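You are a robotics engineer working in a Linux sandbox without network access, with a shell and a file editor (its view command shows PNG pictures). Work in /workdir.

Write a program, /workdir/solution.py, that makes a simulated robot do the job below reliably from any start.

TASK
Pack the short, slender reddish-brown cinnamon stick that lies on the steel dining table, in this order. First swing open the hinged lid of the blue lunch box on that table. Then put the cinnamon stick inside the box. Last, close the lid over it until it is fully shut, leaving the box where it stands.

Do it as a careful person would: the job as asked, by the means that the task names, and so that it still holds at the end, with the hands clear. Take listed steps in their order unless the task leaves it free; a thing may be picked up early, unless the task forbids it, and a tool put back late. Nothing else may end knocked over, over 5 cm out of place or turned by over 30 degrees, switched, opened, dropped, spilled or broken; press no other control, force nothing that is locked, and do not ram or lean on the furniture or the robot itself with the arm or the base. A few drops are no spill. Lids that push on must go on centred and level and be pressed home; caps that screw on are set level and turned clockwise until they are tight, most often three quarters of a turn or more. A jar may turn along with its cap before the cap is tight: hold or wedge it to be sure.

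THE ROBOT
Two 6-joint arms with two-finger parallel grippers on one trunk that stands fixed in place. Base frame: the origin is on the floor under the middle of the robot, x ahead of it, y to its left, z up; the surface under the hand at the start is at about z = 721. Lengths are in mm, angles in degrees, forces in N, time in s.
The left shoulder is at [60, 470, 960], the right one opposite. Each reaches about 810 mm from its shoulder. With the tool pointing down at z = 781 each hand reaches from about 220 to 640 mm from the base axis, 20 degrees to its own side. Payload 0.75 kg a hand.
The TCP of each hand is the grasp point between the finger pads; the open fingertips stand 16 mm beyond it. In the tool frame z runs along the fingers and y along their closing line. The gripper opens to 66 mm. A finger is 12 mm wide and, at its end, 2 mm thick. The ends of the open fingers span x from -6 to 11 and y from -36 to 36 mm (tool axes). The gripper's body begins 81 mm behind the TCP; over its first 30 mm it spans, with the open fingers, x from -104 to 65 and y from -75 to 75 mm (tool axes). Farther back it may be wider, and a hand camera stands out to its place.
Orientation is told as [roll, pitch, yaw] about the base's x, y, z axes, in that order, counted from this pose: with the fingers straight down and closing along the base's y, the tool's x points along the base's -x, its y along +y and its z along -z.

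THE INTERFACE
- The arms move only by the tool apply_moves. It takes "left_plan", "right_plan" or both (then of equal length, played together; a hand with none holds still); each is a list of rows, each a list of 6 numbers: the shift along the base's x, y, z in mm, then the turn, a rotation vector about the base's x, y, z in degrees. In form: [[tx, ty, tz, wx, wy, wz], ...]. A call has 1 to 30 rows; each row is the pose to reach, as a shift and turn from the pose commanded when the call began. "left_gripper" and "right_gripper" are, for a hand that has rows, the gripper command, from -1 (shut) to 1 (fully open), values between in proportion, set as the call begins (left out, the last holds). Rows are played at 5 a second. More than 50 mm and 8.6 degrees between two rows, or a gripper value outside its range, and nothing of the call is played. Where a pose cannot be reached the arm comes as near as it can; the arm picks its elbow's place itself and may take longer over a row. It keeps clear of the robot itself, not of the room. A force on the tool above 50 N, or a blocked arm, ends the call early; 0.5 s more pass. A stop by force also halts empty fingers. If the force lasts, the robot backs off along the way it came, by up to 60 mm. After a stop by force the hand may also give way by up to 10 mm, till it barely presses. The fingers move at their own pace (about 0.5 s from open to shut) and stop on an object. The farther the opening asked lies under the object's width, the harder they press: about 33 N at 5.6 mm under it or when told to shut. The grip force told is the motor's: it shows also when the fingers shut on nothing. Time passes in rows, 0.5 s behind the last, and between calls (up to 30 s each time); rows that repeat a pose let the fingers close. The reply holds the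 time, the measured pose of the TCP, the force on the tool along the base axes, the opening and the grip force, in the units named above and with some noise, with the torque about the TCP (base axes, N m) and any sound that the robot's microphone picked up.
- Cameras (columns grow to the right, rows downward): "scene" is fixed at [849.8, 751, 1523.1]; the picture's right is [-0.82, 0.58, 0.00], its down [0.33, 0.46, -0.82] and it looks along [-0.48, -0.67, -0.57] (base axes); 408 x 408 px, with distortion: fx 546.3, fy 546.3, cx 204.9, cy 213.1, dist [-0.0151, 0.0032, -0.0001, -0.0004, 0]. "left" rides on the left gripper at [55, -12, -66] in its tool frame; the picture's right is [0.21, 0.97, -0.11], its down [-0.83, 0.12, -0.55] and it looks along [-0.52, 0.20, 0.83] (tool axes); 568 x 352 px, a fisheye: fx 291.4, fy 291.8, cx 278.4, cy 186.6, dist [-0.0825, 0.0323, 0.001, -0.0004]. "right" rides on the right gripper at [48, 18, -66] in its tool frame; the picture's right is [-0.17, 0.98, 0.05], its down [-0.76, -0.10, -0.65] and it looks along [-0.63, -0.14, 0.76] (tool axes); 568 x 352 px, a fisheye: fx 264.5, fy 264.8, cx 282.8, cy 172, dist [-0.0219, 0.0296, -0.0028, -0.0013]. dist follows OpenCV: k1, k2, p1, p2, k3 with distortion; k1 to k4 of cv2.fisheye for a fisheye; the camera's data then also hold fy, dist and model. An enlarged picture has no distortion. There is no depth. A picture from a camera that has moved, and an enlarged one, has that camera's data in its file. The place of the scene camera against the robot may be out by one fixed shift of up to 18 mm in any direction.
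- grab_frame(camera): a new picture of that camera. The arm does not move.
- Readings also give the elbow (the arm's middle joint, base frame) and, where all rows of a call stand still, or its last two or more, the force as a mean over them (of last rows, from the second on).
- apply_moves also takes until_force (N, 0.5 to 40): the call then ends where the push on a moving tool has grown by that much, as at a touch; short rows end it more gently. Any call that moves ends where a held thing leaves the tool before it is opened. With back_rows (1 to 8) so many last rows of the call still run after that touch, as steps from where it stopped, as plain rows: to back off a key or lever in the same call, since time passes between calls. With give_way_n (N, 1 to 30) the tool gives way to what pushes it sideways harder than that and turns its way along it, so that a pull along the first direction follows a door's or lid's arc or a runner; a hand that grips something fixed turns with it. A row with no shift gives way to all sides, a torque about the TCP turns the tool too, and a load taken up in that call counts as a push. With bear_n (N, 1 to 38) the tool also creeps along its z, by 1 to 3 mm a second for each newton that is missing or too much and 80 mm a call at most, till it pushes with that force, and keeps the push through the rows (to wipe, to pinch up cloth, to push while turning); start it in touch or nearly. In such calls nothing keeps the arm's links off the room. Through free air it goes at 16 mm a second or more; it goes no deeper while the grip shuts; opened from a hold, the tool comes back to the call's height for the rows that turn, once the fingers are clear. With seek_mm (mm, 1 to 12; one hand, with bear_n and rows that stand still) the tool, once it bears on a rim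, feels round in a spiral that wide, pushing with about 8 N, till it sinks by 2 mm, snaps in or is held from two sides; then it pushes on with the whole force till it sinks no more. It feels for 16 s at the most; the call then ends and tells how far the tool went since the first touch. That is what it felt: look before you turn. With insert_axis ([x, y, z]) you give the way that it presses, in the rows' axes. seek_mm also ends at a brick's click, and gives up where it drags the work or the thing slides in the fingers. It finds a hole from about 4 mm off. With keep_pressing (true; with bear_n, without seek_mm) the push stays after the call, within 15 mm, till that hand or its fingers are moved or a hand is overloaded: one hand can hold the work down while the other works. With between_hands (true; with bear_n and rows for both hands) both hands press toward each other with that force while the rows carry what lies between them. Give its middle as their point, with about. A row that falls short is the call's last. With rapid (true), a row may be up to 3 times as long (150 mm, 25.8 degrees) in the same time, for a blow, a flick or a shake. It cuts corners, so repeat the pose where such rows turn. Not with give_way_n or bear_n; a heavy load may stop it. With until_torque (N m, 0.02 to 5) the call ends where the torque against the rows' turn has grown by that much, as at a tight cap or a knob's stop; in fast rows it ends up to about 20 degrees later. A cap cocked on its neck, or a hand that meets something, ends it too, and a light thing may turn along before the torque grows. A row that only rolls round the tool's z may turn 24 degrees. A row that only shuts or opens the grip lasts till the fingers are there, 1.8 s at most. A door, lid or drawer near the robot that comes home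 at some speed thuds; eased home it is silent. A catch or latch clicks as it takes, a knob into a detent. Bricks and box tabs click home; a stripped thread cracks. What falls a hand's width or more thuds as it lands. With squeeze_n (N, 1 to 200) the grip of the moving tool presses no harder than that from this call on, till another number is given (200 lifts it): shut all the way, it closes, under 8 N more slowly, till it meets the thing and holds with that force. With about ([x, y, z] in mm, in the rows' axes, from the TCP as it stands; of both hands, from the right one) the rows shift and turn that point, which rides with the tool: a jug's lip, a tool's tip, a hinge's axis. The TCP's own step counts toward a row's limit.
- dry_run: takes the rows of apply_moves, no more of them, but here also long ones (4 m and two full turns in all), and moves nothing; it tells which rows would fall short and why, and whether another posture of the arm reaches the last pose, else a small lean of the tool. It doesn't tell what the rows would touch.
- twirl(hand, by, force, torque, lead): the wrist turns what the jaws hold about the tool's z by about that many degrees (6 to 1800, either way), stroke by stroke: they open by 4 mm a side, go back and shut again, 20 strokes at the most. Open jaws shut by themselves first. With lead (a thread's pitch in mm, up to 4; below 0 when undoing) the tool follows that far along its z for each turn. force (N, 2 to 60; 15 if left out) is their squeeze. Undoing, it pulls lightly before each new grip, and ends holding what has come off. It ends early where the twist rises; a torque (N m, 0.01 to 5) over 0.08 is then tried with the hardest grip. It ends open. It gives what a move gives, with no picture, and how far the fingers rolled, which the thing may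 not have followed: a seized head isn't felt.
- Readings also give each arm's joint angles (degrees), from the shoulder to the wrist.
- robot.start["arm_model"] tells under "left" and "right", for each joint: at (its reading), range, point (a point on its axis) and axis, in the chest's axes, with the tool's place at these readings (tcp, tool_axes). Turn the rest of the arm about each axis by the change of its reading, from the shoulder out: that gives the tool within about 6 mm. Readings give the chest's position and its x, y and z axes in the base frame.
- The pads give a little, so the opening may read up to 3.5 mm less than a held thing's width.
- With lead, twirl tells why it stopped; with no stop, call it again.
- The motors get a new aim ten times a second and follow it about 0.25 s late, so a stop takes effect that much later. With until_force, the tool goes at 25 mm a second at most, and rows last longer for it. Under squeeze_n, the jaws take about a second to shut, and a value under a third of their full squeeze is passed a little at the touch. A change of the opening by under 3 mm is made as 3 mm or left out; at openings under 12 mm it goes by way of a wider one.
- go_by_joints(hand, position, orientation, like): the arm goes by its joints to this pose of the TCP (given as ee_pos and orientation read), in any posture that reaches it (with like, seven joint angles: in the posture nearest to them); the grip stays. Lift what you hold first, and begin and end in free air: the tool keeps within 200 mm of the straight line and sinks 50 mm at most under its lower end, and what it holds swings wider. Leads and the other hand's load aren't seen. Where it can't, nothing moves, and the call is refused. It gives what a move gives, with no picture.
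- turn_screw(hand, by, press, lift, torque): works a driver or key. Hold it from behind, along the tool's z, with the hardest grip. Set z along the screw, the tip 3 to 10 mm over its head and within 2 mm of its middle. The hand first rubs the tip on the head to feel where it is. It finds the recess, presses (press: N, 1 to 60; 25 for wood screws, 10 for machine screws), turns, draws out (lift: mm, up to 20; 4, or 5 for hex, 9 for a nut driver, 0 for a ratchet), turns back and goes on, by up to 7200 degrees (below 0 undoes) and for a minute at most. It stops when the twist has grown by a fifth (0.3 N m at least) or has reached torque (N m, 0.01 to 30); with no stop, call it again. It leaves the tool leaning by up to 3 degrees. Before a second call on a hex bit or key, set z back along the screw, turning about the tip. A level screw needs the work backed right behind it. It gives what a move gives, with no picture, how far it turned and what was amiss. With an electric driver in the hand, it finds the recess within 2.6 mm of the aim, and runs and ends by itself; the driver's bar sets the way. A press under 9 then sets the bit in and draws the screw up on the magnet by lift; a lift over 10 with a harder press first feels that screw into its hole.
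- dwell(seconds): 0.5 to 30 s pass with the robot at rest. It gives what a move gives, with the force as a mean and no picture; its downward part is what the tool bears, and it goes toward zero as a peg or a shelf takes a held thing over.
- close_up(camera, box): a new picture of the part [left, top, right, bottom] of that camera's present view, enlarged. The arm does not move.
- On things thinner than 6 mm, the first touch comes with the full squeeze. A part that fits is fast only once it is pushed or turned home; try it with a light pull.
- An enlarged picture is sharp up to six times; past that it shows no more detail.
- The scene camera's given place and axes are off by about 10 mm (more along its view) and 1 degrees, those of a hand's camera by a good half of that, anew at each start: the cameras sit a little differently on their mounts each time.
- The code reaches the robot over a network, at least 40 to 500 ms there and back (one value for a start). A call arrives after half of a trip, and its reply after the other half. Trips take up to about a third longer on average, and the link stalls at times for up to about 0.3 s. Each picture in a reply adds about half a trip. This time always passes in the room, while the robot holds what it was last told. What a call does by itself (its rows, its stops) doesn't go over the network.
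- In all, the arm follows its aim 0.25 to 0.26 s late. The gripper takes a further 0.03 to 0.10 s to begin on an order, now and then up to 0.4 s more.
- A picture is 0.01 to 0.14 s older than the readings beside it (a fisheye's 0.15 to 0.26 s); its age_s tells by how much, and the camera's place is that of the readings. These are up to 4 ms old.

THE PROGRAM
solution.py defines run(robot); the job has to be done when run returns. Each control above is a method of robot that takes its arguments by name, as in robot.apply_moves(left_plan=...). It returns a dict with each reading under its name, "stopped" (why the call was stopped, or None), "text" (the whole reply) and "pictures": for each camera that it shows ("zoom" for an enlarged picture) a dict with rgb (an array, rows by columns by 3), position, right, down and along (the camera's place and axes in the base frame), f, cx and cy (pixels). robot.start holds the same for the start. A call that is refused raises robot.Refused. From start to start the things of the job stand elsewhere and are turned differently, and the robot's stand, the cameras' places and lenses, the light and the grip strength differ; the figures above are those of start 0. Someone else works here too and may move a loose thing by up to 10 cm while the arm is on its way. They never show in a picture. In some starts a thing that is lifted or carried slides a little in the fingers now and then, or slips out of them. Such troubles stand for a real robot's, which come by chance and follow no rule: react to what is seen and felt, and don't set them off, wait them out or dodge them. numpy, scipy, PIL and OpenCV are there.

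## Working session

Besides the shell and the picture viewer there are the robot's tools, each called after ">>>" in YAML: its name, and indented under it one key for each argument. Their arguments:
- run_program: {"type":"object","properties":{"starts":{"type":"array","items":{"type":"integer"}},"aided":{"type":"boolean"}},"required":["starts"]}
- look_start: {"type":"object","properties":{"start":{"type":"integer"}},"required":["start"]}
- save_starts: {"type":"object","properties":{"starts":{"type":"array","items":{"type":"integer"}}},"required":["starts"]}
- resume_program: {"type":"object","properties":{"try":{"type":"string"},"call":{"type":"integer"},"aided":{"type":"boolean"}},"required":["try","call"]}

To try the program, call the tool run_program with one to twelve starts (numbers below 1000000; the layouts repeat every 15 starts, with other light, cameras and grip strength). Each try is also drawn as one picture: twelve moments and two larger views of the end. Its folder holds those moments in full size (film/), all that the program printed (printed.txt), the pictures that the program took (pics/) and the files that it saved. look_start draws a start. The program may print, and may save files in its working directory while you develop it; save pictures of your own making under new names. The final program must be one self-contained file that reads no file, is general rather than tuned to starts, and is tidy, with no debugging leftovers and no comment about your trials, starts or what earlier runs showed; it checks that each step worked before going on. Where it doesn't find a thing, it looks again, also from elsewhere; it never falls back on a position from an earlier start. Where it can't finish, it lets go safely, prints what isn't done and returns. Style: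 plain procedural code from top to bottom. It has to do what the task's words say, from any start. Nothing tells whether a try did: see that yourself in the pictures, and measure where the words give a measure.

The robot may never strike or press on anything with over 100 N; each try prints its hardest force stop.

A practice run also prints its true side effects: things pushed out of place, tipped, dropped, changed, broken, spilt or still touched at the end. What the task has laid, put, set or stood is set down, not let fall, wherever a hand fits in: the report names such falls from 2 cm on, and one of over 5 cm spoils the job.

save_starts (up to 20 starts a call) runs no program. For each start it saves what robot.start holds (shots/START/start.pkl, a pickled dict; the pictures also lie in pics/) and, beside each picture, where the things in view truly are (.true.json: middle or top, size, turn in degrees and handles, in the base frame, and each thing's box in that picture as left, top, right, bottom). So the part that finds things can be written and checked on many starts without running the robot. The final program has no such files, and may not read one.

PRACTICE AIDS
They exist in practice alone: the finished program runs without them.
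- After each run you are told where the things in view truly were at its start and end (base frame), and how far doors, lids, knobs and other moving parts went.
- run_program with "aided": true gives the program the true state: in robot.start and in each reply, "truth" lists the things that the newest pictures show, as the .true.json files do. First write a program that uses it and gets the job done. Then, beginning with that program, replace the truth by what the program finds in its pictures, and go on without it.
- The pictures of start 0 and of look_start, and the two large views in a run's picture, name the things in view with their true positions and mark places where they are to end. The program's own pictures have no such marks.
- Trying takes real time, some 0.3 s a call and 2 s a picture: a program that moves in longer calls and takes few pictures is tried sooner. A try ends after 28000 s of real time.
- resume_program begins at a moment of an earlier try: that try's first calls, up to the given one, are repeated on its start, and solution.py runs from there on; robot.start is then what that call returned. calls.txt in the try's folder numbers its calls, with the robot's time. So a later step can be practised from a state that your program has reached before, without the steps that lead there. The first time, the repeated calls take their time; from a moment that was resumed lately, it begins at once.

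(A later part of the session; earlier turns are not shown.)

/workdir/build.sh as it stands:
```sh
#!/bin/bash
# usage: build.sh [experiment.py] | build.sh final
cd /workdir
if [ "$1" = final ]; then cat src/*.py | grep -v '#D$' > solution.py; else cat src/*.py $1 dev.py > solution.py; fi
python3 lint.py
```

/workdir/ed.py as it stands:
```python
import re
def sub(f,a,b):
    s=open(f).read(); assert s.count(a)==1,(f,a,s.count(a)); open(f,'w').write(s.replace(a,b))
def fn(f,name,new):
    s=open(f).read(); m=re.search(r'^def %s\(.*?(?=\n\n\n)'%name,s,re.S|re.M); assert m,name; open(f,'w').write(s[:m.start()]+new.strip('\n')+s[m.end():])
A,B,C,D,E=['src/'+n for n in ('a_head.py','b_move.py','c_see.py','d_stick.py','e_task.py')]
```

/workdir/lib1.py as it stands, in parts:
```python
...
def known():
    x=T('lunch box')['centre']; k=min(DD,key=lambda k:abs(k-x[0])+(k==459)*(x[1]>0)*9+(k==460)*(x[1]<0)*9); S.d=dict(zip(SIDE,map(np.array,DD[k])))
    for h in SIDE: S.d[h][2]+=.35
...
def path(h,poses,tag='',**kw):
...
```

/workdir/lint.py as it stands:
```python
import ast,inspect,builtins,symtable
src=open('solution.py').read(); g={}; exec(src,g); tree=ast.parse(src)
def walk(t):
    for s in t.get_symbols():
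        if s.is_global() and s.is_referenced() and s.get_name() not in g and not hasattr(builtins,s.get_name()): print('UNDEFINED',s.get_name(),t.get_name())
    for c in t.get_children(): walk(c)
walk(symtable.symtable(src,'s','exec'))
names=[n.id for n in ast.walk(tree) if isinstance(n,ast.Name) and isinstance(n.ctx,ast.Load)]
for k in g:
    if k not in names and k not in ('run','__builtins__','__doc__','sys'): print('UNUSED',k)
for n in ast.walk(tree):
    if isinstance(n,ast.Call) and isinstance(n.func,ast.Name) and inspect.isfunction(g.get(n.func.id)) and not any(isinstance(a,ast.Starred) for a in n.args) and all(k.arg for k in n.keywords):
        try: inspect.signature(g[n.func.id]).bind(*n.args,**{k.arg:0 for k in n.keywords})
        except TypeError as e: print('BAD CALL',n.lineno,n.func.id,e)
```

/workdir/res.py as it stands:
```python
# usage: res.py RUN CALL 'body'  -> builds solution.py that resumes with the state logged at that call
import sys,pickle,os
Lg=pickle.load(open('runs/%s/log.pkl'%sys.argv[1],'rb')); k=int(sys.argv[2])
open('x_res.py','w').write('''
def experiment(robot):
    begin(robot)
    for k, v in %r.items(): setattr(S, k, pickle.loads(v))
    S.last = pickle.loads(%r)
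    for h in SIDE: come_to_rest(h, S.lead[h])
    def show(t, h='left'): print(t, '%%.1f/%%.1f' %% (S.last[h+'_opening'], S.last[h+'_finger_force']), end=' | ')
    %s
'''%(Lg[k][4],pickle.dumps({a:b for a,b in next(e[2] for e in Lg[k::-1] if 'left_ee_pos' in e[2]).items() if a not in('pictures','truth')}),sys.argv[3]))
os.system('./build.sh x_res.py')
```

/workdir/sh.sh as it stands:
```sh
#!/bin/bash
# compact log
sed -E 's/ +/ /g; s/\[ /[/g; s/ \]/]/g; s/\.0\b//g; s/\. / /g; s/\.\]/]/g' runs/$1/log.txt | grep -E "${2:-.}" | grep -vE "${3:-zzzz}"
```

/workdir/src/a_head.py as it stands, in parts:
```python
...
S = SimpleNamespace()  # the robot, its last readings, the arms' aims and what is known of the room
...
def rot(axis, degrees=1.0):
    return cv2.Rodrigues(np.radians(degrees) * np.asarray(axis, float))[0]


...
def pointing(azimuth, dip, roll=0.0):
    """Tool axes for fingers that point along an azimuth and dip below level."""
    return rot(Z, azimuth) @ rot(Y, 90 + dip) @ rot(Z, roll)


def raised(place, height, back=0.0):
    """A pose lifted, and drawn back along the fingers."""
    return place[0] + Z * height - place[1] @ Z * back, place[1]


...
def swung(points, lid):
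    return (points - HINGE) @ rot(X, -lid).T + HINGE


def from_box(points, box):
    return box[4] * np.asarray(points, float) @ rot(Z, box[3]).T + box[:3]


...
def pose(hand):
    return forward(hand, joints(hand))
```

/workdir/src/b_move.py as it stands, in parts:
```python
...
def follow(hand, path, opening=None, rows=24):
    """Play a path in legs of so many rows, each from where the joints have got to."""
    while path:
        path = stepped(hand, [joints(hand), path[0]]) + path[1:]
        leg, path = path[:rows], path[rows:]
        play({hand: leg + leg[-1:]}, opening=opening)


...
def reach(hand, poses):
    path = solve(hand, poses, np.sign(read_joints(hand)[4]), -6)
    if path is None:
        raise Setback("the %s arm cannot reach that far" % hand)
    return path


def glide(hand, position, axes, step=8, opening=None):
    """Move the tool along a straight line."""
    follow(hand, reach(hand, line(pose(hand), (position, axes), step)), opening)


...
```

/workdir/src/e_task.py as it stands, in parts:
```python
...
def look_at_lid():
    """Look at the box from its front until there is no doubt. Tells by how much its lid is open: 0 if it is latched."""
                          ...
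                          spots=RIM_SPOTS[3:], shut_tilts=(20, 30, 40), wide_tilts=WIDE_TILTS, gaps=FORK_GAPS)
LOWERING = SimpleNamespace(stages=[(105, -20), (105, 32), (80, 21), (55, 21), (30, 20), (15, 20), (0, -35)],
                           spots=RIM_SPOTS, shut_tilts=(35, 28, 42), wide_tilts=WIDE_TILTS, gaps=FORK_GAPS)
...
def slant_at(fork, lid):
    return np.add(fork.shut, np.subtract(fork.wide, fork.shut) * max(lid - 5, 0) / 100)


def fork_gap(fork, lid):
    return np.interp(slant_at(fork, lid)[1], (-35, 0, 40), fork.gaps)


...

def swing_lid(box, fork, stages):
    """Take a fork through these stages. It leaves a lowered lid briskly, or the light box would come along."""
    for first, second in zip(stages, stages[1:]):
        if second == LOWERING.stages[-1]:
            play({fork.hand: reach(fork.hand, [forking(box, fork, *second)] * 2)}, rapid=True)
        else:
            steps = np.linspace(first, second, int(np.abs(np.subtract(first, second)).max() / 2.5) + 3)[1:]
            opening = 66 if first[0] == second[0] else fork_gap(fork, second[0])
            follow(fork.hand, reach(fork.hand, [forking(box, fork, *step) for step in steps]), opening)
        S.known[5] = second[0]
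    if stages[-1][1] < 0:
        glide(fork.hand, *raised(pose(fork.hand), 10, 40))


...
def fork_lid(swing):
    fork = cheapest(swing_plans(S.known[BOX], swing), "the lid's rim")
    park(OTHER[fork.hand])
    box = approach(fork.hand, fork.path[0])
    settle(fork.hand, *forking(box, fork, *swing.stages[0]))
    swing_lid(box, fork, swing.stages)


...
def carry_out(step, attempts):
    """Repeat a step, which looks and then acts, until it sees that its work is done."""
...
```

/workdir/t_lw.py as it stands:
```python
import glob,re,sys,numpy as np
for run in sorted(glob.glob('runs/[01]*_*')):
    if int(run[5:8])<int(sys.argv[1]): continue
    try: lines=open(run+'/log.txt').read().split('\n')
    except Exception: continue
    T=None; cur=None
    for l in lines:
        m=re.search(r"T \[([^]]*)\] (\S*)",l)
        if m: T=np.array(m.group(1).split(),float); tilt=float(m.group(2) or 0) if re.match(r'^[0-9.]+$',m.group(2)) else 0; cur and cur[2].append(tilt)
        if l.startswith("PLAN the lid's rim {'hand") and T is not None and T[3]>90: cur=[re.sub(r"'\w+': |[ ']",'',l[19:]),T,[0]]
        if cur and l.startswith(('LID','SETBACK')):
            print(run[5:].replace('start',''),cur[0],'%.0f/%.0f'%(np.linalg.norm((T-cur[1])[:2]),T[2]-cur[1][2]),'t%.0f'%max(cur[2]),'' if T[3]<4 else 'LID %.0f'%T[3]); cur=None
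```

```bash
cd /workdir && sed -i 's/(30, 20), (15, 20), (0, -35)\]/(30, 17), (14, 10), (7, 4), (5, -20)]/' src/e_task.py && python3 - <<'EOF'
import sys; sys.path.insert(0,'/workdir')
from ed import *
fn(E,'swing_lid','''
def swing_lid(box, fork, stages):
    for first, second in zip(stages, stages[1:]):
        steps = np.linspace(first, second, int(np.abs(np.subtract(first, second)).max() / 2.5) + 3)[1:]
        opening = 66 if first[0] == second[0] else fork_gap(fork, second[0])
        follow(fork.hand, reach(fork.hand, [forking(box, fork, *step) for step in steps]), opening)
        S.known[5] = second[0]
    if stages[-1][1] < 0:
        glide(fork.hand, *raised(pose(fork.hand), 10, 40))
''')
EOF
cat > x_low2.txt <<'EOF'
global forking
    def forking(box, fork, lid, depth):
        (x, y, inward), (skew, tilt) = fork.spot, slant_at(fork, lid)
        roll = ROLL[0] * np.interp(lid, (30, 105), (1, 0)) * (1 if x > 0 else -1)
        depth += (depth > 20) * max(0, -fork.wide[1]) / 4
        axes = rot(Z, box[3]) @ rot(X, -lid) @ pointing(inward, tilt, roll - 90 * fork.lower) @ rot(Y, skew)
        return from_box(swung([x, y, 41 - abs(roll) / 9], lid), box) - axes @ [3.4, fork.lower * fork_gap(fork, lid) / 2, 16 - depth], axes
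    ROLL = [0]
    for k in range(6):
        S.setbacks = k // 2; ROLL[0] = 22 * (-1) ** k
        fork_lid(LOWERING); ROLL[0] = 0; look_at_lid()
        if k < 5: carry_out(open_lid, 6)
EOF
python3 res.py 092_start325 170 "$(cat x_low2.txt)"
```

```text
UNUSED experiment
```

>>> resume_program:
  try: "092_start325"
  call: 170
  aided: true

```text
start 325: the program ran to its end; ended at 1127 s after 284 calls; force stops 0; side effects: lunch box was pushed out of place; picture: runs/104_start325/film.png
truly, at the start (base frame, mm): lunch box lid middle [543.0, -141.0, 797.0], turned to -0.0 degrees (shut 0.0, open 105.0); cinnamon quill middle [419.0, 64.0, 732.0], turned 134.0 degrees; chopstick middle [556.0, 163.0, 729.0], turned 6.0 degrees; chopstick middle [517.0, 262.0, 729.0], turned 1.0 degrees; table drawer middle [419.0, 87.0, 629.0], slid to 0.0 (shut 0.0, open 255.0); lunch box middle [546.0, -139.0, 749.0], turned -48.0 degrees; used rice bowl middle [510.0, 356.0, 752.0], turned -124.0 degrees
truly, at the end (base frame, mm): lunch box lid middle [591.0, -67.0, 801.0], turned to 2.6 degrees (shut 0.0, open 105.0); cinnamon quill middle [595.0, -60.0, 736.0], turned 33.0 degrees; lunch box middle [592.0, -66.0, 749.0], turned -57.0 degrees; used rice bowl middle [510.0, 356.0, 752.0], turned -124.0 degrees; chopstick middle [556.0, 163.0, 729.0], turned 6.0 degrees; chopstick middle [517.0, 262.0, 729.0], turned 1.0 degrees
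truly, parts that move: lunch box lid turns from 0 (shut) to 105 (open) degrees: -0 at the start, -0 to 105 on the way, 2.6 at the end; table drawer slides from 0 (shut) to 255 (open) mm: 0 at the start, 0 to 0 on the way, 0 at the end
```

```bash
cd /workdir && R=$(ls runs | tail -1); python3 t_jam.py $R | cut -c1-14,77-; ./sh.sh $R 'thud|SETBACK|click' | cut -c1-200; python3 res.py 087_start324 274 "$(cat x_low2.txt)"
```

```text
104_325 s1.11 m 0| 30:d16 l  1 u  5 m 2| 12:d 7 l  1 u  8 m 2|  3:d-1 l -3 u 15 m 2|  3:d-19 l 17 u 20 m 2
104_325 s1.11 m 0| 29:d17 l  3 u  3 m 1| 13:d12 l  2 u  7 m 2|  7:d 7 l  4 u  7 m 3| 13:d 6 l  5 u  3 m10
104_325 s1.11 m 0| 30:d16 l  0 u  7 m 0| 13:d 9 l -1 u 10 m 1|  6:d 4 l -1 u 11 m 1|  3:d-20 l 16 u 25 m 1
104_325 s1.11 m 0| 30:d17 l  1 u  5 m 1| 14:d10 l  1 u  9 m 1|  7:d 4 l  0 u 10 m 1|  3:d-19 l 16 u 24 m 1
104_325 s1.11 m 0| 35:d13 l  2 u 11 m 1| 12:d 5 l  2 u 10 m 6|  3:d-5 l  2 u 17 m 6|  3:d-21 l 19 u 22 m 6
104_325 s1.11 m 1| 30:d17 l -1 u  6 m 0| 15:d11 l  1 u  7 m 1|  8:d 9 l  1 u  6 m 2| 13:d 2 l  1 u  6 m15
UNUSED experiment
```

>>> resume_program:
  try: "087_start324"
  call: 274
  aided: true

```text
start 324: the program ran to its end; ended at 1405 s after 314 calls; force stops 0; side effects: lunch box was pushed out of place; picture: runs/105_start324/film.png
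truly, at the start (base frame, mm): lunch box lid middle [484.0, -107.0, 781.0], turned to -0.0 degrees (shut 0.0, open 105.0); cinnamon quill middle [312.0, 36.0, 723.0], turned -109.0 degrees; chopstick middle [494.0, 153.0, 720.0], turned 22.0 degrees; lunch box middle [484.0, -109.0, 738.0], turned 167.0 degrees; chopstick middle [520.0, 218.0, 720.0], turned 3.0 degrees; used rice bowl middle [529.0, 317.0, 744.0], turned -55.0 degrees; table drawer middle [393.0, 78.0, 620.0], slid to 0.0 (shut 0.0, open 255.0)
truly, at the end (base frame, mm): lunch box lid middle [436.0, -180.0, 784.0], turned to 2.6 degrees (shut 0.0, open 105.0); cinnamon quill middle [366.0, -9.0, 723.0], turned -112.0 degrees; lunch box middle [436.0, -181.0, 738.0], turned -179.0 degrees; chopstick middle [494.0, 153.0, 720.0], turned 22.0 degrees; table drawer middle [393.0, 78.0, 620.0], slid to 0.0 (shut 0.0, open 255.0); chopstick middle [520.0, 218.0, 720.0], turned 3.0 degrees; used rice bowl middle [529.0, 317.0, 744.0], turned -55.0 degrees
truly, parts that move: lunch box lid turns from 0 (shut) to 105 (open) degrees: -0 at the start, -0 to 105 on the way, 2.6 at the end; table drawer slides from 0 (shut) to 255 (open) mm: 0 at the start, 0 to 0 on the way, 0 at the end
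```

```bash
cd /workdir && R=$(ls runs | tail -1); python3 t_jam.py $R | cut -c1-14,77-; ./sh.sh $R 'thud|SETBACK|click' | cut -c1-200; python3 t_lw.py 104
```

```text
105_324 s1.00 m10| 32:d22 l -3 u 10 m 7| 15:d14 l -2 u 10 m 6|  7:d 8 l -3 u 12 m 7|  3:d-21 l 13 u 30 m 6
105_324 s1.00 m 1| 27:d17 l -2 u 12 m 0| 11:d10 l -2 u 15 m 1|  6:d 5 l -2 u 17 m 1|  3:d-18 l 11 u 33 m 1
105_324 s1.00 m 7| 31:d20 l -2 u 11 m 4| 13:d12 l -3 u 12 m 3|  7:d 7 l -3 u 14 m 3|  3:d-20 l 13 u 32 m 3
105_324 s1.00 m 1| 28:d17 l -2 u 10 m 0| 12:d 9 l -3 u 13 m 0|  3:d-2 l -3 u 20 m 1|  3:d-22 l 15 u 31 m 1
105_324 s1.00 m 4| 30:d21 l -3 u 10 m 3| 14:d16 l -3 u 12 m 3|  3:d 2 l -5 u 17 m 2|  3:d-19 l 12 u 32 m 2
105_324 s1.00 m 1| 27:d18 l -4 u 14 m 1| 12:d11 l -4 u 15 m 3|  6:d 7 l -4 u 16 m 4|  3:d-19 l 13 u 32 m 4
104_325 {left,(-100,-25,0),-1,(-20,35),(0,0),8.0} 13/-4 t0 
104_325 {left,(-92.5,-58.5,45),-1,(0,35),(0,-12),11.0} 1/0 t0 
104_325 {left,(-92.5,-58.5,45),-1,(0,35),(0,0),9.0} 1/-1 t0 
104_325 {left,(-92.5,-58.5,45),-1,(0,35),(0,0),8.0} 6/-2 t0 
104_325 {left,(-100,-25,0),-1,(0,35),(0,0),13.0} 15/-1 t0 
105_324 {right,(92.5,-58.5,135),1,(-20,35),(0,0),6.0} 1/1 t0 
105_324 {right,(92.5,-58.5,135),1,(0,35),(0,0),8.0} 3/-1 t0 
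105_324 {right,(92.5,-58.5,135),1,(0,42),(0,0),7.0} 1/1 t0 
105_324 {right,(92.5,-58.5,135),1,(0,35),(0,0),9.0} 2/359 t0 
105_324 {right,(92.5,-58.5,135),1,(0,35),(0,-12),10.0} 4/0 t0 
```

```bash
cd /workdir && ls && cat build.sh && cat x_low2.txt && wc -l src/*
```

```text
B.npy
G.npy
O.pkl
afit.py
bfit.py
build.sh
data.py
dev.py
e1.py
e10.py
e11.py
e12.py
e13.py
e14.py
e15.py
e16.py
e17.py
e18.py
e19.py
e2.py
e20.py
e21.py
e22.py
e23.py
e24.py
e3.py
e4.py
e5.py
e6.py
e7.py
e8.py
e9.py
e_task_rearwall.py
e_task_singlefork.py
ed.py
fd.pkl
ffit.py
ffit2.py
ims.pkl
kfit.py
kin.py
lay.pkl
lay.py
lib0.py
lib1.py
lib2.py
lint.py
mc1.txt
mk.sh
mont.py
pics
res.py
runs
sh.sh
shots
solution.py
src
start0
stick.pkl
t1.py
t2.py
t_all.py
t_b.py
t_bk.py
t_cmd.py
t_d.py
t_f.py
t_g.py
t_gr.py
t_h.py
t_in.py
t_j.py
t_jam.py
t_lid.py
t_log.py
t_low.py
t_lw.py
t_map.py
t_mc.py
t_n.py
t_n2.py
t_n3.py
t_near.py
t_o.py
t_o2.py
t_ob.py
t_plan.py
t_plan2.py
t_pop.py
t_pt.py
t_q.py
t_r.py
t_rf.py
t_s5.py
t_see.py
t_see2.py
t_sl.py
t_sr.py
t_st.py
t_st2.py
t_st3.py
t_st4.py
t_sv.py
t_v.py
t_v2.py
vis.py
x1.py
x2.py
x3.py
x4.py
x5.py
x6.py
x_body.txt
x_fault.py
x_g.py
x_g2.py
x_grip_head.py
x_low.txt
x_low2.txt
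x_res.py
xg.sh
xs.sh
#!/bin/bash
# usage: build.sh [experiment.py] | build.sh final
cd /workdir
if [ "$1" = final ]; then cat src/*.py | grep -v '#D$' > solution.py; else cat src/*.py $1 dev.py > solution.py; fi
python3 lint.py
global forking
    def forking(box, fork, lid, depth):
        (x, y, inward), (skew, tilt) = fork.spot, slant_at(fork, lid)
        roll = ROLL[0] * np.interp(lid, (30, 105), (1, 0)) * (1 if x > 0 else -1)
        depth += (depth > 20) * max(0, -fork.wide[1]) / 4
        axes = rot(Z, box[3]) @ rot(X, -lid) @ pointing(inward, tilt, roll - 90 * fork.lower) @ rot(Y, skew)
        return from_box(swung([x, y, 41 - abs(roll) / 9], lid), box) - axes @ [3.4, fork.lower * fork_gap(fork, lid) / 2, 16 - depth], axes
    ROLL = [0]
    for k in range(6):
        S.setbacks = k // 2; ROLL[0] = 22 * (-1) ** k
        fork_lid(LOWERING); ROLL[0] = 0; look_at_lid()
        if k < 5: carry_out(open_lid, 6)
  202 src/a_head.py
  277 src/b_move.py
  320 src/c_see.py
   59 src/d_stick.py
  744 src/e_task.py
 1602 total
```

```bash
cd /workdir && cat src/e_task.py
```

```text
# ---------------------------------------------------------------- looking round

LATCHED = {0: .3}
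PLAIN = .75  # so much of the box's outline matches in a plain view


def gaze(hand, target, azimuth, dip, distance):
    """A view of a point from a hand's camera, as nearly along the given direction as the arm allows."""
    park(OTHER[hand])
    now, beside, choices = joints(hand), balls_now(OTHER[hand]), []
    turns, rolls = range(-180, 180, 20), range(0, 360, 45)
    for turn, steeper, roll, farther in product(turns, (-15, 0, 15), rolls, (-30, 0, 80, 200)):
        sight = pointing(azimuth + turn, dip + steeper, roll)
        axes = sight @ rot(Y, 26)
        q = inverse(hand, target - sight @ Z * (distance + farther) - axes @ [52, 0, -66], axes)
        if q is not None and leeway(hand, q) > 5 and q[2] > 38:
            choices.append((abs(turn) + abs(steeper) + abs(farther) / 2 + np.abs(q - now).sum() / 20, q))
    for _, q in sorted(choices, key=lambda choice: choice[0]):
        if clearance(hand, q, 66, S.known[BOX], beside) > 35:
            travel(hand, q, 66)
            return take_view(hand)
    raise Setback("the %s hand finds no place to look from" % hand)


def nearer_hand(point):
    return "left" if point[1] > 0 else "right"


def start_estimate(box):
    S.known = np.r_[box, np.zeros(30)]
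    S.spread = np.diag(np.square(BOX_SPREAD + SCENE_SPREAD + LASTING_SPREAD * 2 + PASSING_SPREAD * 2))


def overviews():
    """Views of the whole table, with the arms here and there."""
    yield take_view("scene")
    stand_clear()
    yield take_view("scene")
    for hand, side in SIDE.items():
        yield gaze(hand, np.array([460, 100 * side, S.known[2]]), -30 * side, 60, 420)


def survey(_):
    """Find the box and which way it faces, and learn how the cameras and arms truly stand."""
    start_estimate(S.known[BOX])
    if not any(adopt(box_fits(view, LATCHED, 0, 75)) for view in overviews()):
        raise Setback("the lunch box was not found")
    note('scene', box_err()) #D
    stand_clear()
    middle = from_box([0, 0, 35], S.known)
    views = [zoom_view(take_view("scene"), middle, 170)]
    for hand in SIDE:
        own, azimuth = [take_view(hand)], heading(middle - shoulder(hand))
        across = (S.known[3] - azimuth) % 180 - 90
        for turn, dip in ((across, 35), (across - 80 * np.sign(across), 45), (across / 2, 75)):
            own.append(gaze(hand, middle, azimuth + turn, dip, 250))
        S.seat[hand] = seat_camera(own)
        note('seat', hand, S.seat[hand]) #D
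        views += own[1:]
    start_estimate(S.known[BOX])
    votes = [front_evidence(view) for view in views if adopt(box_fits(view, LATCHED, 0, 75)) and view["camera"] in SIDE]
    note('votes', np.array(votes)) #D
    facing = unit(S.known[:2]) @ rot(Z, S.known[3])[:2, 1]
    S.known[3] += 180 * (sum(votes) + 2 * facing < 0)
    start_estimate(S.known[BOX])
    matched = [view["camera"] for view in views if adopt([fit_box(view, S.known[BOX], 0, .3, 40)])]
    note('fit', matched, box_err(), joint_error('left'), joint_error('right')) #D
    if min(map(matched.count, SIDE)) < 2:
        raise Setback("the lunch box was not seen plainly")
    S.home = S.known[BOX]
    find_stick(views[1:])
    return True


def find_stick(views):
    """Place the stick where two views from different sides show one; look round until they do."""
    stand_clear()
    views, sightings, S.stick = [take_view("scene")] + views, [], None
    places = [np.array([x, y * side, S.known[2]]) for x, y in ((320, 80), (320, 200), (480, 100), (480, 260))
              for side in (1, -1)] * 2
    for _ in range(24):
        if not views and places:
            place = places.pop(0)
            views = [gaze(nearer_hand(place), place, S.dice.uniform(-60, 60), 65, 320)]
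        if not views:
            break
        view = views.pop(0)
        for ends in sticks_in(view):
            sight = unit(ends.mean(0) - camera_pose(view)[0])
            for other, other_sight in sightings:
                parallel = abs(unit(ends[1] - ends[0]) @ unit(other[1] - other[0])) > .95
                if parallel and np.linalg.norm((ends - other).mean(0)) < 40 and sight @ other_sight < .95:
                    S.stick = ends
                    note('stick', stick_err()) #D
                    return
            sightings.append((ends, sight))
            places.insert(0, ends.mean(0))
    raise Setback("the cinnamon stick was not found")


def refit_box(view, lids):
    """Bring the estimate up to date from a new view. A box that others have moved belongs where it stands now."""
    before = S.known[BOX]
    match = adopt(box_fits(view, lids, 8 if S.touched else 1))
    note('check', view['camera'], bool(match), float(match), box_err(), view['camera'] in SIDE and joint_error(view['camera'])) #D
    if box_shift(before, S.known) > 20 and not S.touched:
        S.home += S.known[BOX] - before
    S.touched &= match < PLAIN
    return match


def likely_lids(view):
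    score = likeness(view, blue_mask(view))
    best = max((AJAR, 15, 30, 45, 60, 80, LID_OPEN), key=lambda lid: score(np.r_[S.known[:5], lid]))
    return {best: 12, AJAR: 3, LID_OPEN: 2}


def look_at_lid():
    """Look at the box from its front until there is no doubt. Tells by how much its lid is open: 0 if it is latched."""
    first, match = nearer_hand(from_box([0, -200, 0], S.known)), 0
    for hand, (turn, dip, distance) in product((first, OTHER[first]), ((0, 35, 270), (25, 35, 290), (-35, 45, 360))):
        before, earlier = S.known[BOX], match
        view = gaze(hand, from_box([0, 0, 45 + before[5] / 3], before), before[3] + 90 + turn, dip, distance)
        match = refit_box(view, likely_lids(view))
        sure = match > PLAIN and abs(S.known[5] - AJAR) > .6
        if box_shift(before, S.known) < 15 and (sure or match and earlier):
            note('LID', S.known[5], true_box()[5]) #D
            S.known[5] *= S.known[5] > AJAR
            return S.known[5]
    raise Setback("the lunch box is out of sight")


def approach(hand, start):
    """Go to the posture that a piece of work starts from, and make sure that the box is still in its place."""
    travel(hand, start, 66)
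    before = S.known[BOX]
    if not refit_box(take_view(hand), {before[5]: .3 + before[5] / 60}):
        raise Setback("the %s hand does not see the box" % hand)
    if box_shift(before, S.known) > 20:
        raise Setback("the box has been moved")
    return S.known[BOX]


# ---------------------------------------------------------------- pressing and pushing with shut fingers

def touching(box, spot, axes):
    """The pose that sets the fingertips on a spot of the box; the spot and the axes are in its frame."""
    axes = rot(Z, box[3]) @ axes
    return from_box(spot, box) - axes @ TIP, axes


def press_plans(box, spot):
    for hand, azimuth, dip, roll in product(SIDE, range(0, 360, 20), (85, 70, 55, 40), (0, 180)):
        axes = pointing(azimuth, dip, roll)
        place = touching(box, spot, axes)
        path = workable(hand, [raised(place, 40, 40), place, raised(place, 40)], 0, box, 10)
        if path:
            cost = 1.5 * tightness(hand, path) - dip / 2 + whim()
            yield SimpleNamespace(cost=cost, hand=hand, axes=axes, start=path[0])


def press_shut():
    """Press on the lid over its catch, harder and harder, until that clicks. Tells whether it did."""
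    spot = [0, -46, 72]
    plan = cheapest(press_plans(S.known[BOX], spot), "the lid's top")
    park(OTHER[plan.hand])
    place = touching(approach(plan.hand, plan.start), spot, plan.axes)
    glide(plan.hand, *raised(place, 30), opening=0)
    settle(plan.hand, *raised(place, 10))
    still, force, clicked = reach(plan.hand, [place]), 0, False
    while force < 40 and not clicked:
        force += 4
        bear_down(plan.hand, still * 2, [force - 2, force])
        clicked = "click" in S.last["text"]
    note('PRESS', force) #D
    bear_down(plan.hand, still * 5, np.linspace(force, 0, 5))
    glide(plan.hand, *raised(place, 40))
    return clicked


@lru_cache(None)
def wall_touches():
    """Ways for shut fingers to meet the middle of the lid's rear wall, in the box's frame.

    The contact is a point of the tool; the slope tells how steeply it bears down."""
    edges, touches = finger_edges(2), []
    skews = np.unique(np.outer((1, -1), (0, 25, 45, 60, 70, 80, 90, 110, 135, 165)))
    for skew, dip, roll in product(skews, (28, 42, 56, 80), range(0, 360, 90)):
        axes = pointing(skew - 90, dip, roll)
        x, y, z = ((edges - TIP) @ axes.T + Z * 51).T
        depths, higher = (np.interp(z + lift, LID[6::28, 2], LID[6::28, 1], right=-99) - y for lift in (0, 8))
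        k, slope = depths.argmax(), np.degrees(np.arctan((depths.max() - higher.max()) / 8))
        tip, cost = np.array([-x[k] / 2, depths[k], 51]), slope + abs(x[k]) / 2 + abs(skew) / 10 + abs(dip - 40) / 5
        touches.append(SimpleNamespace(cost=cost, tip=tip, axes=axes, contact=edges[k], slope=slope))
        touches[-1].how = int(skew), dip, roll, round(x[k]), round(slope) #D
    return ranked(touch for touch in touches if touch.slope < 72)


def at_wall(box, touch, along, gap=0, wall=0):
    """The pose of a touch so far along a wall. The walls count in quarter turns from the rear one."""
    turn = rot(Z, 90 * wall)
    return touching(box, turn @ (touch.tip + [along, gap + 34 * (wall % 2), 0]), turn @ touch.axes)


def off_stick(box):
    return S.stick is None or box_gap(S.stick, box).min() > 25


def pushes(box, goal, wall, along):
    """Pushes on one spot of a wall that bring the shut box nearer a place and keep it off the stick.

    The box goes square to that wall, and turns where the push misses its middle."""
    frame = rot(Z, box[3] + 90 * wall)
    for distance in range(8, 150, 4):
        turn = -along * distance / (along ** 2 + FRICTION_RADIUS ** 2)
        place = box + np.r_[frame @ [turn / 2, -1, 0] * (distance + turn * along), np.degrees(turn), 0, 0]
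        if box_shift(place, goal) < box_shift(box, goal) - 4 and abs(turn) < .27 and off_stick(place):
            cost = 4 * box_shift(place, goal) + 2 * abs(place[3] - goal[3])
            yield SimpleNamespace(cost=cost, wall=wall, along=along, shift=-distance * frame @ Y, place=place)


def push_plans(box, goal):
    """The best way to push the box toward a place, for each spot on its walls."""
    for wall, lever in product(range(4), (0, -.5, .5, -1, 1)):
        along = lever * (60, 32)[wall % 2]
        choices, plans = ranked(pushes(box, goal, wall, along)), []
        for touch, hand in product(wall_touches(), SIDE):
            if not choices or len(plans) > 20:
                break
            start, (position, axes) = (at_wall(box, touch, along, gap, wall) for gap in (11, 0))
            path = workable(hand, [raised(start, 35, 25), start], 0, box, 3)
            for push in choices if path else ():
                end = position + push.shift, axes
                if solve(hand, [start, end, raised(end, 45)], np.sign(path[0][4]), 2):
                    cost = push.cost + touch.cost + 2 * tightness(hand, path) + whim()
                    plans.append(SimpleNamespace(cost=cost, hand=hand, touch=touch, push=push, start=path[0]))
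                    break
        yield from ranked(plans)[:1]


def push_routes(box, goal):
    """First pushes toward a place. Their cost takes in the push that has to follow."""
    for plan in push_plans(box, goal):
        plan.cost += min([0] + [25 + sequel.cost - plan.push.cost for sequel in push_plans(plan.push.place, goal)])
        yield plan


def push_box(goal):
    before = S.known[BOX]
    plan = cheapest(push_routes(before, goal), "the box's wall")
    hand, push = plan.hand, plan.push
    note('GOAL', (goal - before)[[0, 1, 3]], push.wall, push.along, (push.place - before)[[0, 1, 3]], plan.touch.how) #D
    park(OTHER[hand])
    box = approach(hand, plan.start)
    start, (position, axes) = (at_wall(box, plan.touch, push.along, gap, push.wall) for gap in (11, 0))
    glide(hand, *raised(start, 30), opening=0)
    settle(hand, *start)
    glide(hand, position + push.shift, axes, 4)
    S.known[BOX], S.touched = box + push.place - before, True
    glide(hand, start[0] + push.shift + Z * 45, axes)


# ---------------------------------------------------------------- the catch

CLAW, CLAW_OPENING, LIP_END = np.array([-1.25, 0, 16]), 32, 33


def prising(box, end, dip, twist, push):
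    """The pose that sets the fingertips' upper corners either side of one end of the lip."""
    inward = rot(Z, box[3]) @ Y
    axes = rot(inward, -end * twist) @ pointing(heading(inward), dip)
    return from_box([end * LIP_END, -66.8, 41.5], box) + inward * push - axes @ CLAW, axes


def catch_plans(box):
    """Ways for the two arms to take the box between them."""
    touches = [touch for touch in wall_touches() if touch.cost < 39]
    for (front, rear), end in product(OTHER.items(), (1, -1)):
        for dip in (45, 50, 40, 55):
            poses = [prising(box, end, dip, *stage) for stage in ((28, -20), (28, 3), (8, 3), (-15, 3))]
            ahead = workable(front, [raised(poses[0], 25, 35), *poses], CLAW_OPENING, box, -4)
            if ahead:
                break
        for touch, aside in product(touches, (0, 12)) if ahead else ():
            along = end * (LIP_END + aside)
            poses = [raised(at_wall(box, touch, along, 12), 35, 25), at_wall(box, touch, along)]
            behind = workable(rear, poses, 0, box, 0)
            if behind:
                cost = touch.cost + abs(dip - 46) + (aside + tightness(front, ahead) + tightness(rear, behind)) / 2
                yield SimpleNamespace(cost=cost + whim(), front=front, end=end, dip=dip, touch=touch, along=along,
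                                      starts={front: ahead[0], rear: behind[0]})


def release_catch(plan):
    """Squeeze the box between the hands, harder with each try, and twist the claw until the catch gives."""
    squeeze, S.catch_tries = min(14 + 3 * S.catch_tries, 20), S.catch_tries + 1
    front, rear, claw, stop = plan.front, OTHER[plan.front], (plan.end, plan.dip), (plan.touch, plan.along)
    park(front)
    approach(rear, plan.starts[rear])
    box = approach(front, plan.starts[front])
    glide(rear, *raised(at_wall(box, *stop, 12), 30), opening=0)
    settle(rear, *at_wall(box, *stop, 7))
    glide(rear, *at_wall(box, *stop), 3)
    glide(front, *prising(box, *claw, 28, -20), opening=CLAW_OPENING)
    settle(front, *prising(box, *claw, 28, -9))
    glide(front, *prising(box, *claw, 28, 3), 3)
    inward = rot(Z, box[3]) @ unit(np.array([plan.along - plan.end * LIP_END, 130, 0]))
    held = reach(rear, [at_wall(box, *stop)])
    holds = {front: SimpleNamespace(way=inward, down=.1, contact=CLAW, lowest=np.inf),
             rear: SimpleNamespace(way=-inward, down=.3, contact=plan.touch.contact, lowest=0)}

    def bear(twists, forces):
        """Squeeze the box and twist the claw. A hand that is borne upward presses down the harder."""
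< truncated lines 314-383 >
...                               for q, lid in zip(path, lids[part])):
                    skews = abs(shut[0]) + abs(wide[0])
                    tilts = abs(shut[1] - swing.shut_tilts[0]) + abs(wide[1] - swing.wide_tilts[0])
                    fork.path, fork.cost = path, skews / 4 + tilts / 2 + tightness(hand, path) + whim()
                    forks.append(fork)
            return ranked(forks)[:4]

        shuts, wides = (list(product((0, -20, 20, -40, 40), tilts)) for tilts in (swing.shut_tilts, swing.wide_tilts))
        shuts = [fork.shut for fork in best_forks(product(shuts, wides[:1]), lids == lids.min())]
        wides = [fork.wide for fork in best_forks(product(shuts[:1], wides), lids == lids.max())]
        plans += best_forks(product(shuts, wides), lids > 0)
    return plans


def raising_plans(box):
    """Ways for one hand to prop the lid up by its lip while the other sets its fork on the rim."""
    plans = []
    for prop, fork in product(swing_plans(box, PROPPING), swing_plans(box, RAISING)):
        if prop.hand != fork.hand and all(gap_between(arm_balls(prop.hand, p, 66), arm_balls(fork.hand, q, 66)) > 5
                                          for p, q in product(prop.path, fork.path[:4])):
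            plans.append(SimpleNamespace(cost=prop.cost + fork.cost, prop=prop, fork=fork))
    return plans


def swing_lid(box, fork, stages):
    for first, second in zip(stages, stages[1:]):
        steps = np.linspace(first, second, int(np.abs(np.subtract(first, second)).max() / 2.5) + 3)[1:]
        opening = 66 if first[0] == second[0] else fork_gap(fork, second[0])
        follow(fork.hand, reach(fork.hand, [forking(box, fork, *step) for step in steps]), opening)
        S.known[5] = second[0]
    if stages[-1][1] < 0:
        glide(fork.hand, *raised(pose(fork.hand), 10, 40))


def raise_lid(plan):
    prop, fork = plan.prop, plan.fork
    park(prop.hand)
    approach(fork.hand, fork.path[0])
    propped = approach(prop.hand, prop.path[0])
    settle(prop.hand, *forking(propped, prop, *PROPPING.stages[0]))
    swing_lid(propped, prop, PROPPING.stages[:-1])
    if not refit_box(take_view(fork.hand), {22: 8, AJAR: 3}) or S.known[5] < 14:
        swing_lid(propped, prop, PROPPING.stages[-2::-1])
        raise Setback("the lid did not come up")
    box = S.known[BOX]
    stages = from_angle(RAISING, min(box[5] - 5, 28)).stages
    settle(fork.hand, *forking(box, fork, *stages[0]))
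    swing_lid(box, fork, stages[:3])
    swing_lid(propped, prop, PROPPING.stages[-2:])
    park(prop.hand)
    swing_lid(box, fork, stages[2:])


def fork_lid(swing):
    fork = cheapest(swing_plans(S.known[BOX], swing), "the lid's rim")
    park(OTHER[fork.hand])
    box = approach(fork.hand, fork.path[0])
    settle(fork.hand, *forking(box, fork, *swing.stages[0]))
    swing_lid(box, fork, swing.stages)


# ---------------------------------------------------------------- the stick

FLOOR_SPOTS = corners((0, -25, 25, -50, 50), (0, -12), [4])
PINCH = np.array([3.4, 0, 10])  # where the stick's axis lies between the fingers
TOUCH, HOLD = .45, 1.5  # forces of the fingers


def pinching(point, azimuth, lean, sway):
    """The pose that holds a stick lying along an azimuth. The hand leans along the stick and sways round it."""
    axes = rot(rot(Z, azimuth) @ X, sway) @ pointing(azimuth, 90 - lean)
    return point - axes @ PINCH, axes


def pinch_gap(sway):
    """The opening to go down with. A swayed hand meets the table with its lower finger first."""
    return 36 - abs(sway) / 2.5


def sighting(place, distance):
    """A pose drawn back along its camera's line of sight."""
    return place[0] + place[1] @ [.55, 0, -1] * distance, place[1]


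def holding(hand):
    return 4 < S.last[hand + "_opening"] < 16 and S.last[hand + "_finger_force"] > TOUCH


def laying(box, spot, turn, lean, sway):
    return pinching(from_box(spot, box), box[3] + turn, lean, sway)


def plan_laying(hand, box, lean, spots, start):
    """The best way to lay down, on one of these spots, a stick that was taken with this lean; or None."""
    ways = []
    for spot, turn, slope, sway in product(spots, range(0, 360, 30), (0, -12, 12, -24, 24), (0, -12, 12, -25, 25)):
        lay = spot + Z * (STICK_RADIUS + abs(slope) / 2.5), turn, lean + slope, sway
        place = laying(box, *lay)
        path = solve(hand, [raised(place, 60), place], 1, 2)
        if path:
            cost = np.linalg.norm(spot - spots[0]) / 10 + abs(slope) / 2 + abs(sway) / 3
            ways.append((cost + np.abs(path[0] - start).max() / 30 + tightness(hand, path), lay, path))
    return next((way[:2] for way in sorted(ways, key=lambda way: way[0])
                 if all(clearance(hand, q, 28, box, working=True) > 12 for q in np.linspace(*way[2], 4))), None)


def fingers_clear(place, opening, box):
    return box_gap(place[0] + finger_edges(opening) @ place[1].T, box).min() > 7


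def packing_plans(box, stick, spots):
    """For each hand that can do it, the best way to take the stick up and lay it on one of these spots."""
    plans = []
    for hand in SIDE:
        takes = {}
        for flip, lean, sway in product((0, 180), range(-40, 41, 10), (0, -12, 12, -22, 22)):
            place = pinching(stick.mean(0), heading(stick[1] - stick[0]) + flip, lean, sway)
            poses = sighting(place, 90), sighting(place, 45), place, raised(place, 65)
            path = solve(hand, poses, 1, 2)
            if (path and all(fingers_clear(*stage, box) for stage in zip(poses, (66, 66, pinch_gap(sway), 12)))
                    and all(clearance(hand, q, 50, box, working=True) > 6 for q in path)):
                cost = abs(lean) / 2 + abs(sway) + tightness(hand, path) + whim()
                takes.setdefault(lean, []).append((cost, (flip, lean, sway), path[0]))
        for cost, take, start in sorted(map(min, takes.values())):
            way = plan_laying(hand, box, take[1], spots, start)
            if way:
                plans.append(SimpleNamespace(cost=cost + way[0], hand=hand, take=take, start=start, lay=way[1]))
                break
    return plans


def handover_spots(box):
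    """Spots on the table clear of the box (in its frame) that both arms reach best."""
    spots = corners(range(280, 521, 30), range(-60, 61, 20), [box[2]])
    spots = spots[np.minimum(box_gap(spots + Z * 30, box), box_gap(spots + Z * 150, box) - 30) > 55]
    spots = sorted(spots, key=lambda spot: max(np.linalg.norm(spot - shoulder(hand)) for hand in SIDE))
    return [(spot - box[:3]) @ rot(Z, box[3]) / box[4] for spot in spots[:4]]


def stick_plans(box):
    """Ways to lay the stick in the box; else ways to lay it where the other hand can take it there."""
    def helps(plan):
        stick = from_box(plan.lay[0] + np.outer([-25, 25], rot(Z, plan.lay[1]) @ X), box)
        return packing_plans(box, stick, FLOOR_SPOTS)

    return (packing_plans(box, S.stick, FLOOR_SPOTS)
            or [plan for spot in handover_spots(box) for plan in packing_plans(box, S.stick, [spot]) if helps(plan)])


def aim_at_stick(plan):
    """Look at the stick afresh. Tells the pose that takes it."""
    planned, (flip, lean, sway) = S.stick, plan.take
    seen = sticks_in(take_view(plan.hand))
    S.stick = min(seen, key=lambda ends: np.linalg.norm((ends - planned).mean(0)), default=None)
    if S.stick is None:
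        raise Setback("the stick is not where it was")
    S.stick = S.stick[::1 if (S.stick[1] - S.stick[0]) @ (planned[1] - planned[0]) > 0 else -1]
    note('stick', stick_err()) #D
    if np.linalg.norm(S.stick - planned, axis=1).max() > 22:
        raise Setback("the stick lies elsewhere now")
    return pinching(S.stick.mean(0), heading(S.stick[1] - S.stick[0]) + flip, lean, sway)


def pinch(hand):
    """Shut the fingers a little farther each time, until they just hold the stick: a firm squeeze may crush it.

    They cannot make small moves, so they open in between. Fingers that drag on the table are first raised off it."""
    opening = np.linalg.norm(S.stick[1] - S.stick[0]) / SLENDERNESS + 2.2
    ease_off(hand, 3)
    for _ in range(50):
        if grip(hand, opening + 4) > TOUCH:
            nudge(hand, pose(hand)[0], 1.5)
        elif opening < 5 or grip(hand, opening) > HOLD:
            break
        else:
            opening -= .3


def take_stick(plan):
    hand = plan.hand
    travel(hand, plan.start, 66)
    glide(hand, *sighting(aim_at_stick(plan), 45))
    place = aim_at_stick(plan)
    grip(hand, pinch_gap(plan.take[2]))
    settle(hand, *raised(place, 18))
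    touch_down(hand, place[0])
    pinch(hand)
    glide(hand, *raised(pose(hand), 16), 4)
    if not holding(hand):
        grip(hand, 28)
        raise Setback("the fingers missed the stick")


def carry(hand, place):
    """Take the stick to a pose at that pose's height, round the box where its lid is in the way."""
    box, goal = S.known[BOX], inverse(hand, *place)
    glide(hand, *raised(pose(hand), place[0][2] - pose(hand)[0][2]))
    halfway = forward(hand, (joints(hand) + goal) / 2)
    for point in [halfway[0], *from_box(corners((-150, 150), (-10, -70, -130), [0]), box)]:
        station = solve(hand, [(np.r_[point[:2], place[0][2]], halfway[1])], 1)
        path = station and stepped(hand, [joints(hand), *station, goal], 14)
        if path and all(clearance(hand, q, 12, box) > 6 for q in path):
            return follow(hand, path)
    return travel(hand, goal)


def set_down(hand):
    """Lower the stick until it lies, and let go. It may leave the light grip as it lands."""
    try:
        touch_down(hand, pose(hand)[0])
        ease_off(hand, 0)
    except Setback:
        if holding(hand):
            raise
    grip(hand, 28)
    glide(hand, *raised(pose(hand), 60))
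    grip(hand, 66)


def lay_stick(plan):
    hand, before = plan.hand, S.known[BOX]
    for camera in ("scene", OTHER[hand]):
        if refit_box(take_view(camera), {before[5]: 2, AJAR: 3}):
            break
    if box_shift(before, S.known) > 20 or S.known[5] < 90:
        raise Setback("the box no longer stands open in its place")
    place = laying(before, *plan.lay)
    carry(hand, raised(place, 60))
    settle(hand, *raised(place, 18))
    set_down(hand)


def look_inside():
    """Look into the open box. Tells whether the stick lies there."""
    middle = from_box([0, 0, 10], S.known)
    view = gaze(nearer_hand(middle), middle, S.known[3] + 90, 75, 240)
    return refit_box(view, {LID_OPEN: 2}) and stick_in_box(view)


# ---------------------------------------------------------------- the job

def within_reach(box):
    """Whether the hands can swing the lid both ways and lay the stick in, with the box in this place."""
    return ((S.stick is None or stick_plans(np.r_[box[:5], LID_OPEN]))
            and swing_plans(box, LOWERING) and raising_plans(box))


def roomier_place(box):
    """The place nearest its own at which the hands get at the box, even after a push that strays a little."""
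    strays = [side * stray for stray in np.diag([7, 7, 0, 3, 0, 0])[[3, 0, 1]] for side in (1, -1)]
    for distance, turn, azimuth in product(range(10, 150, 10), (0, -1, 1), range(0, 360, 30)):
        place = S.home + np.r_[distance * rot(Z, S.home[3] + azimuth) @ X, turn * min(distance / 3.5, 12), 0, 0]
        beyond = place + (place - S.home) * 6 / distance
        if (box_shift(box, place) > 12 and off_stick(place)
                and (box[5] or all(any(catch_plans(place + stray)) for stray in strays))
                and any(push_plans(box, place)) and within_reach(place)
                and (distance < 20 or any(plan.cost < 130 for plan in push_routes(beyond, S.home)))):
            return place
    raise Setback("the arms cannot get at both sides of the box")


def open_lid(_):
    lid = look_at_lid()
    box = S.known[BOX]
    if lid > 90:
        return True
    if lid > 30:
        fork_lid(from_angle(RAISING, lid - 5))
    elif lid and within_reach(box):
        raise_lid(cheapest(raising_plans(box), "the lid's rim"))
    elif not lid and any(catch_plans(box)) and within_reach(box):
        release_catch(cheapest(catch_plans(box), "the catch"))
    else:
        push_box(roomier_place(box))
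    return False


def pack_stick(attempt):
    """Where the open box bars the way to the stick, its lid is lowered, so that open_lid finds it a better place."""
    if S.stick is None and S.known[5] > 90 and look_inside():
        return True
    if attempt and not open_lid(attempt):
        return False
    plans = S.stick is not None and stick_plans(S.known[BOX])
    if not plans:
        find_stick([])
        plans = stick_plans(S.known[BOX])
    if not plans:
        fork_lid(LOWERING)
        return False
    plan = cheapest(plans, "the stick")
    park(OTHER[plan.hand])
    take_stick(plan)
    S.stick = None
    lay_stick(plan)
    return False


def close_lid(_):
    lid = look_at_lid()
    if lid > 30:
        fork_lid(from_angle(LOWERING, lid))
        return False
    clicked = press_shut()
    return look_at_lid() <= 2 * AJAR * clicked


def return_box(attempt):
    if box_shift(S.known, S.home) <= 15 + 3 * attempt:
        return True
    push_box(S.home)
    if look_at_lid():
        press_shut()
    return False


def let_go():
    """Set down what a hand holds, and draw both hands back from the work."""
    for hand in SIDE:
        with suppress(Setback, S.robot.Refused):
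            if holding(hand):
                S.stick = None
                set_down(hand)
        with suppress(Setback, S.robot.Refused):
            if clearance(hand, joints(hand), S.last[hand + "_opening"], S.known[BOX]) < 20:
                glide(hand, *raised(pose(hand), 0, 45), 5)


def carry_out(step, attempts):
    """Repeat a step, which looks and then acts, until it sees that its work is done."""
    S.setbacks = 0
    for attempt in range(attempts):
        try:
            if step(attempt):
                return True
        except (Setback, S.robot.Refused) as trouble:
            print("Setback:", trouble)
            note('SETBACK', step.__name__, trouble) #D
            S.setbacks += 1
            let_go()
    return False


def begin(robot):
    S.robot, S.last, S.dice = robot, robot.start, np.random.default_rng(0)
    S.stick, S.touched, S.catch_tries = None, False, 0
    S.seat, S.aim, S.lead, S.sent = dict.fromkeys(SIDE, np.zeros(6)), {}, {}, {}
    start_estimate([450, 0, 721, 0, 1.05, 0])
    for hand in SIDE:
        come_to_rest(hand, np.zeros(6))


def run(robot):
    begin(robot)
    steps = [("find the box and the stick", survey, 3), ("open the lid", open_lid, 20),
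             ("lay the stick in the box", pack_stick, 20), ("shut the lid", close_lid, 8),
             ("leave the box in its place", return_box, 9)]
    while steps and carry_out(*steps[0][1:]):
        print("Done:", steps.pop(0)[0])
    for name, _, _ in steps:
        print("Not done:", name)
    carry_out(stand_clear, 3)
```

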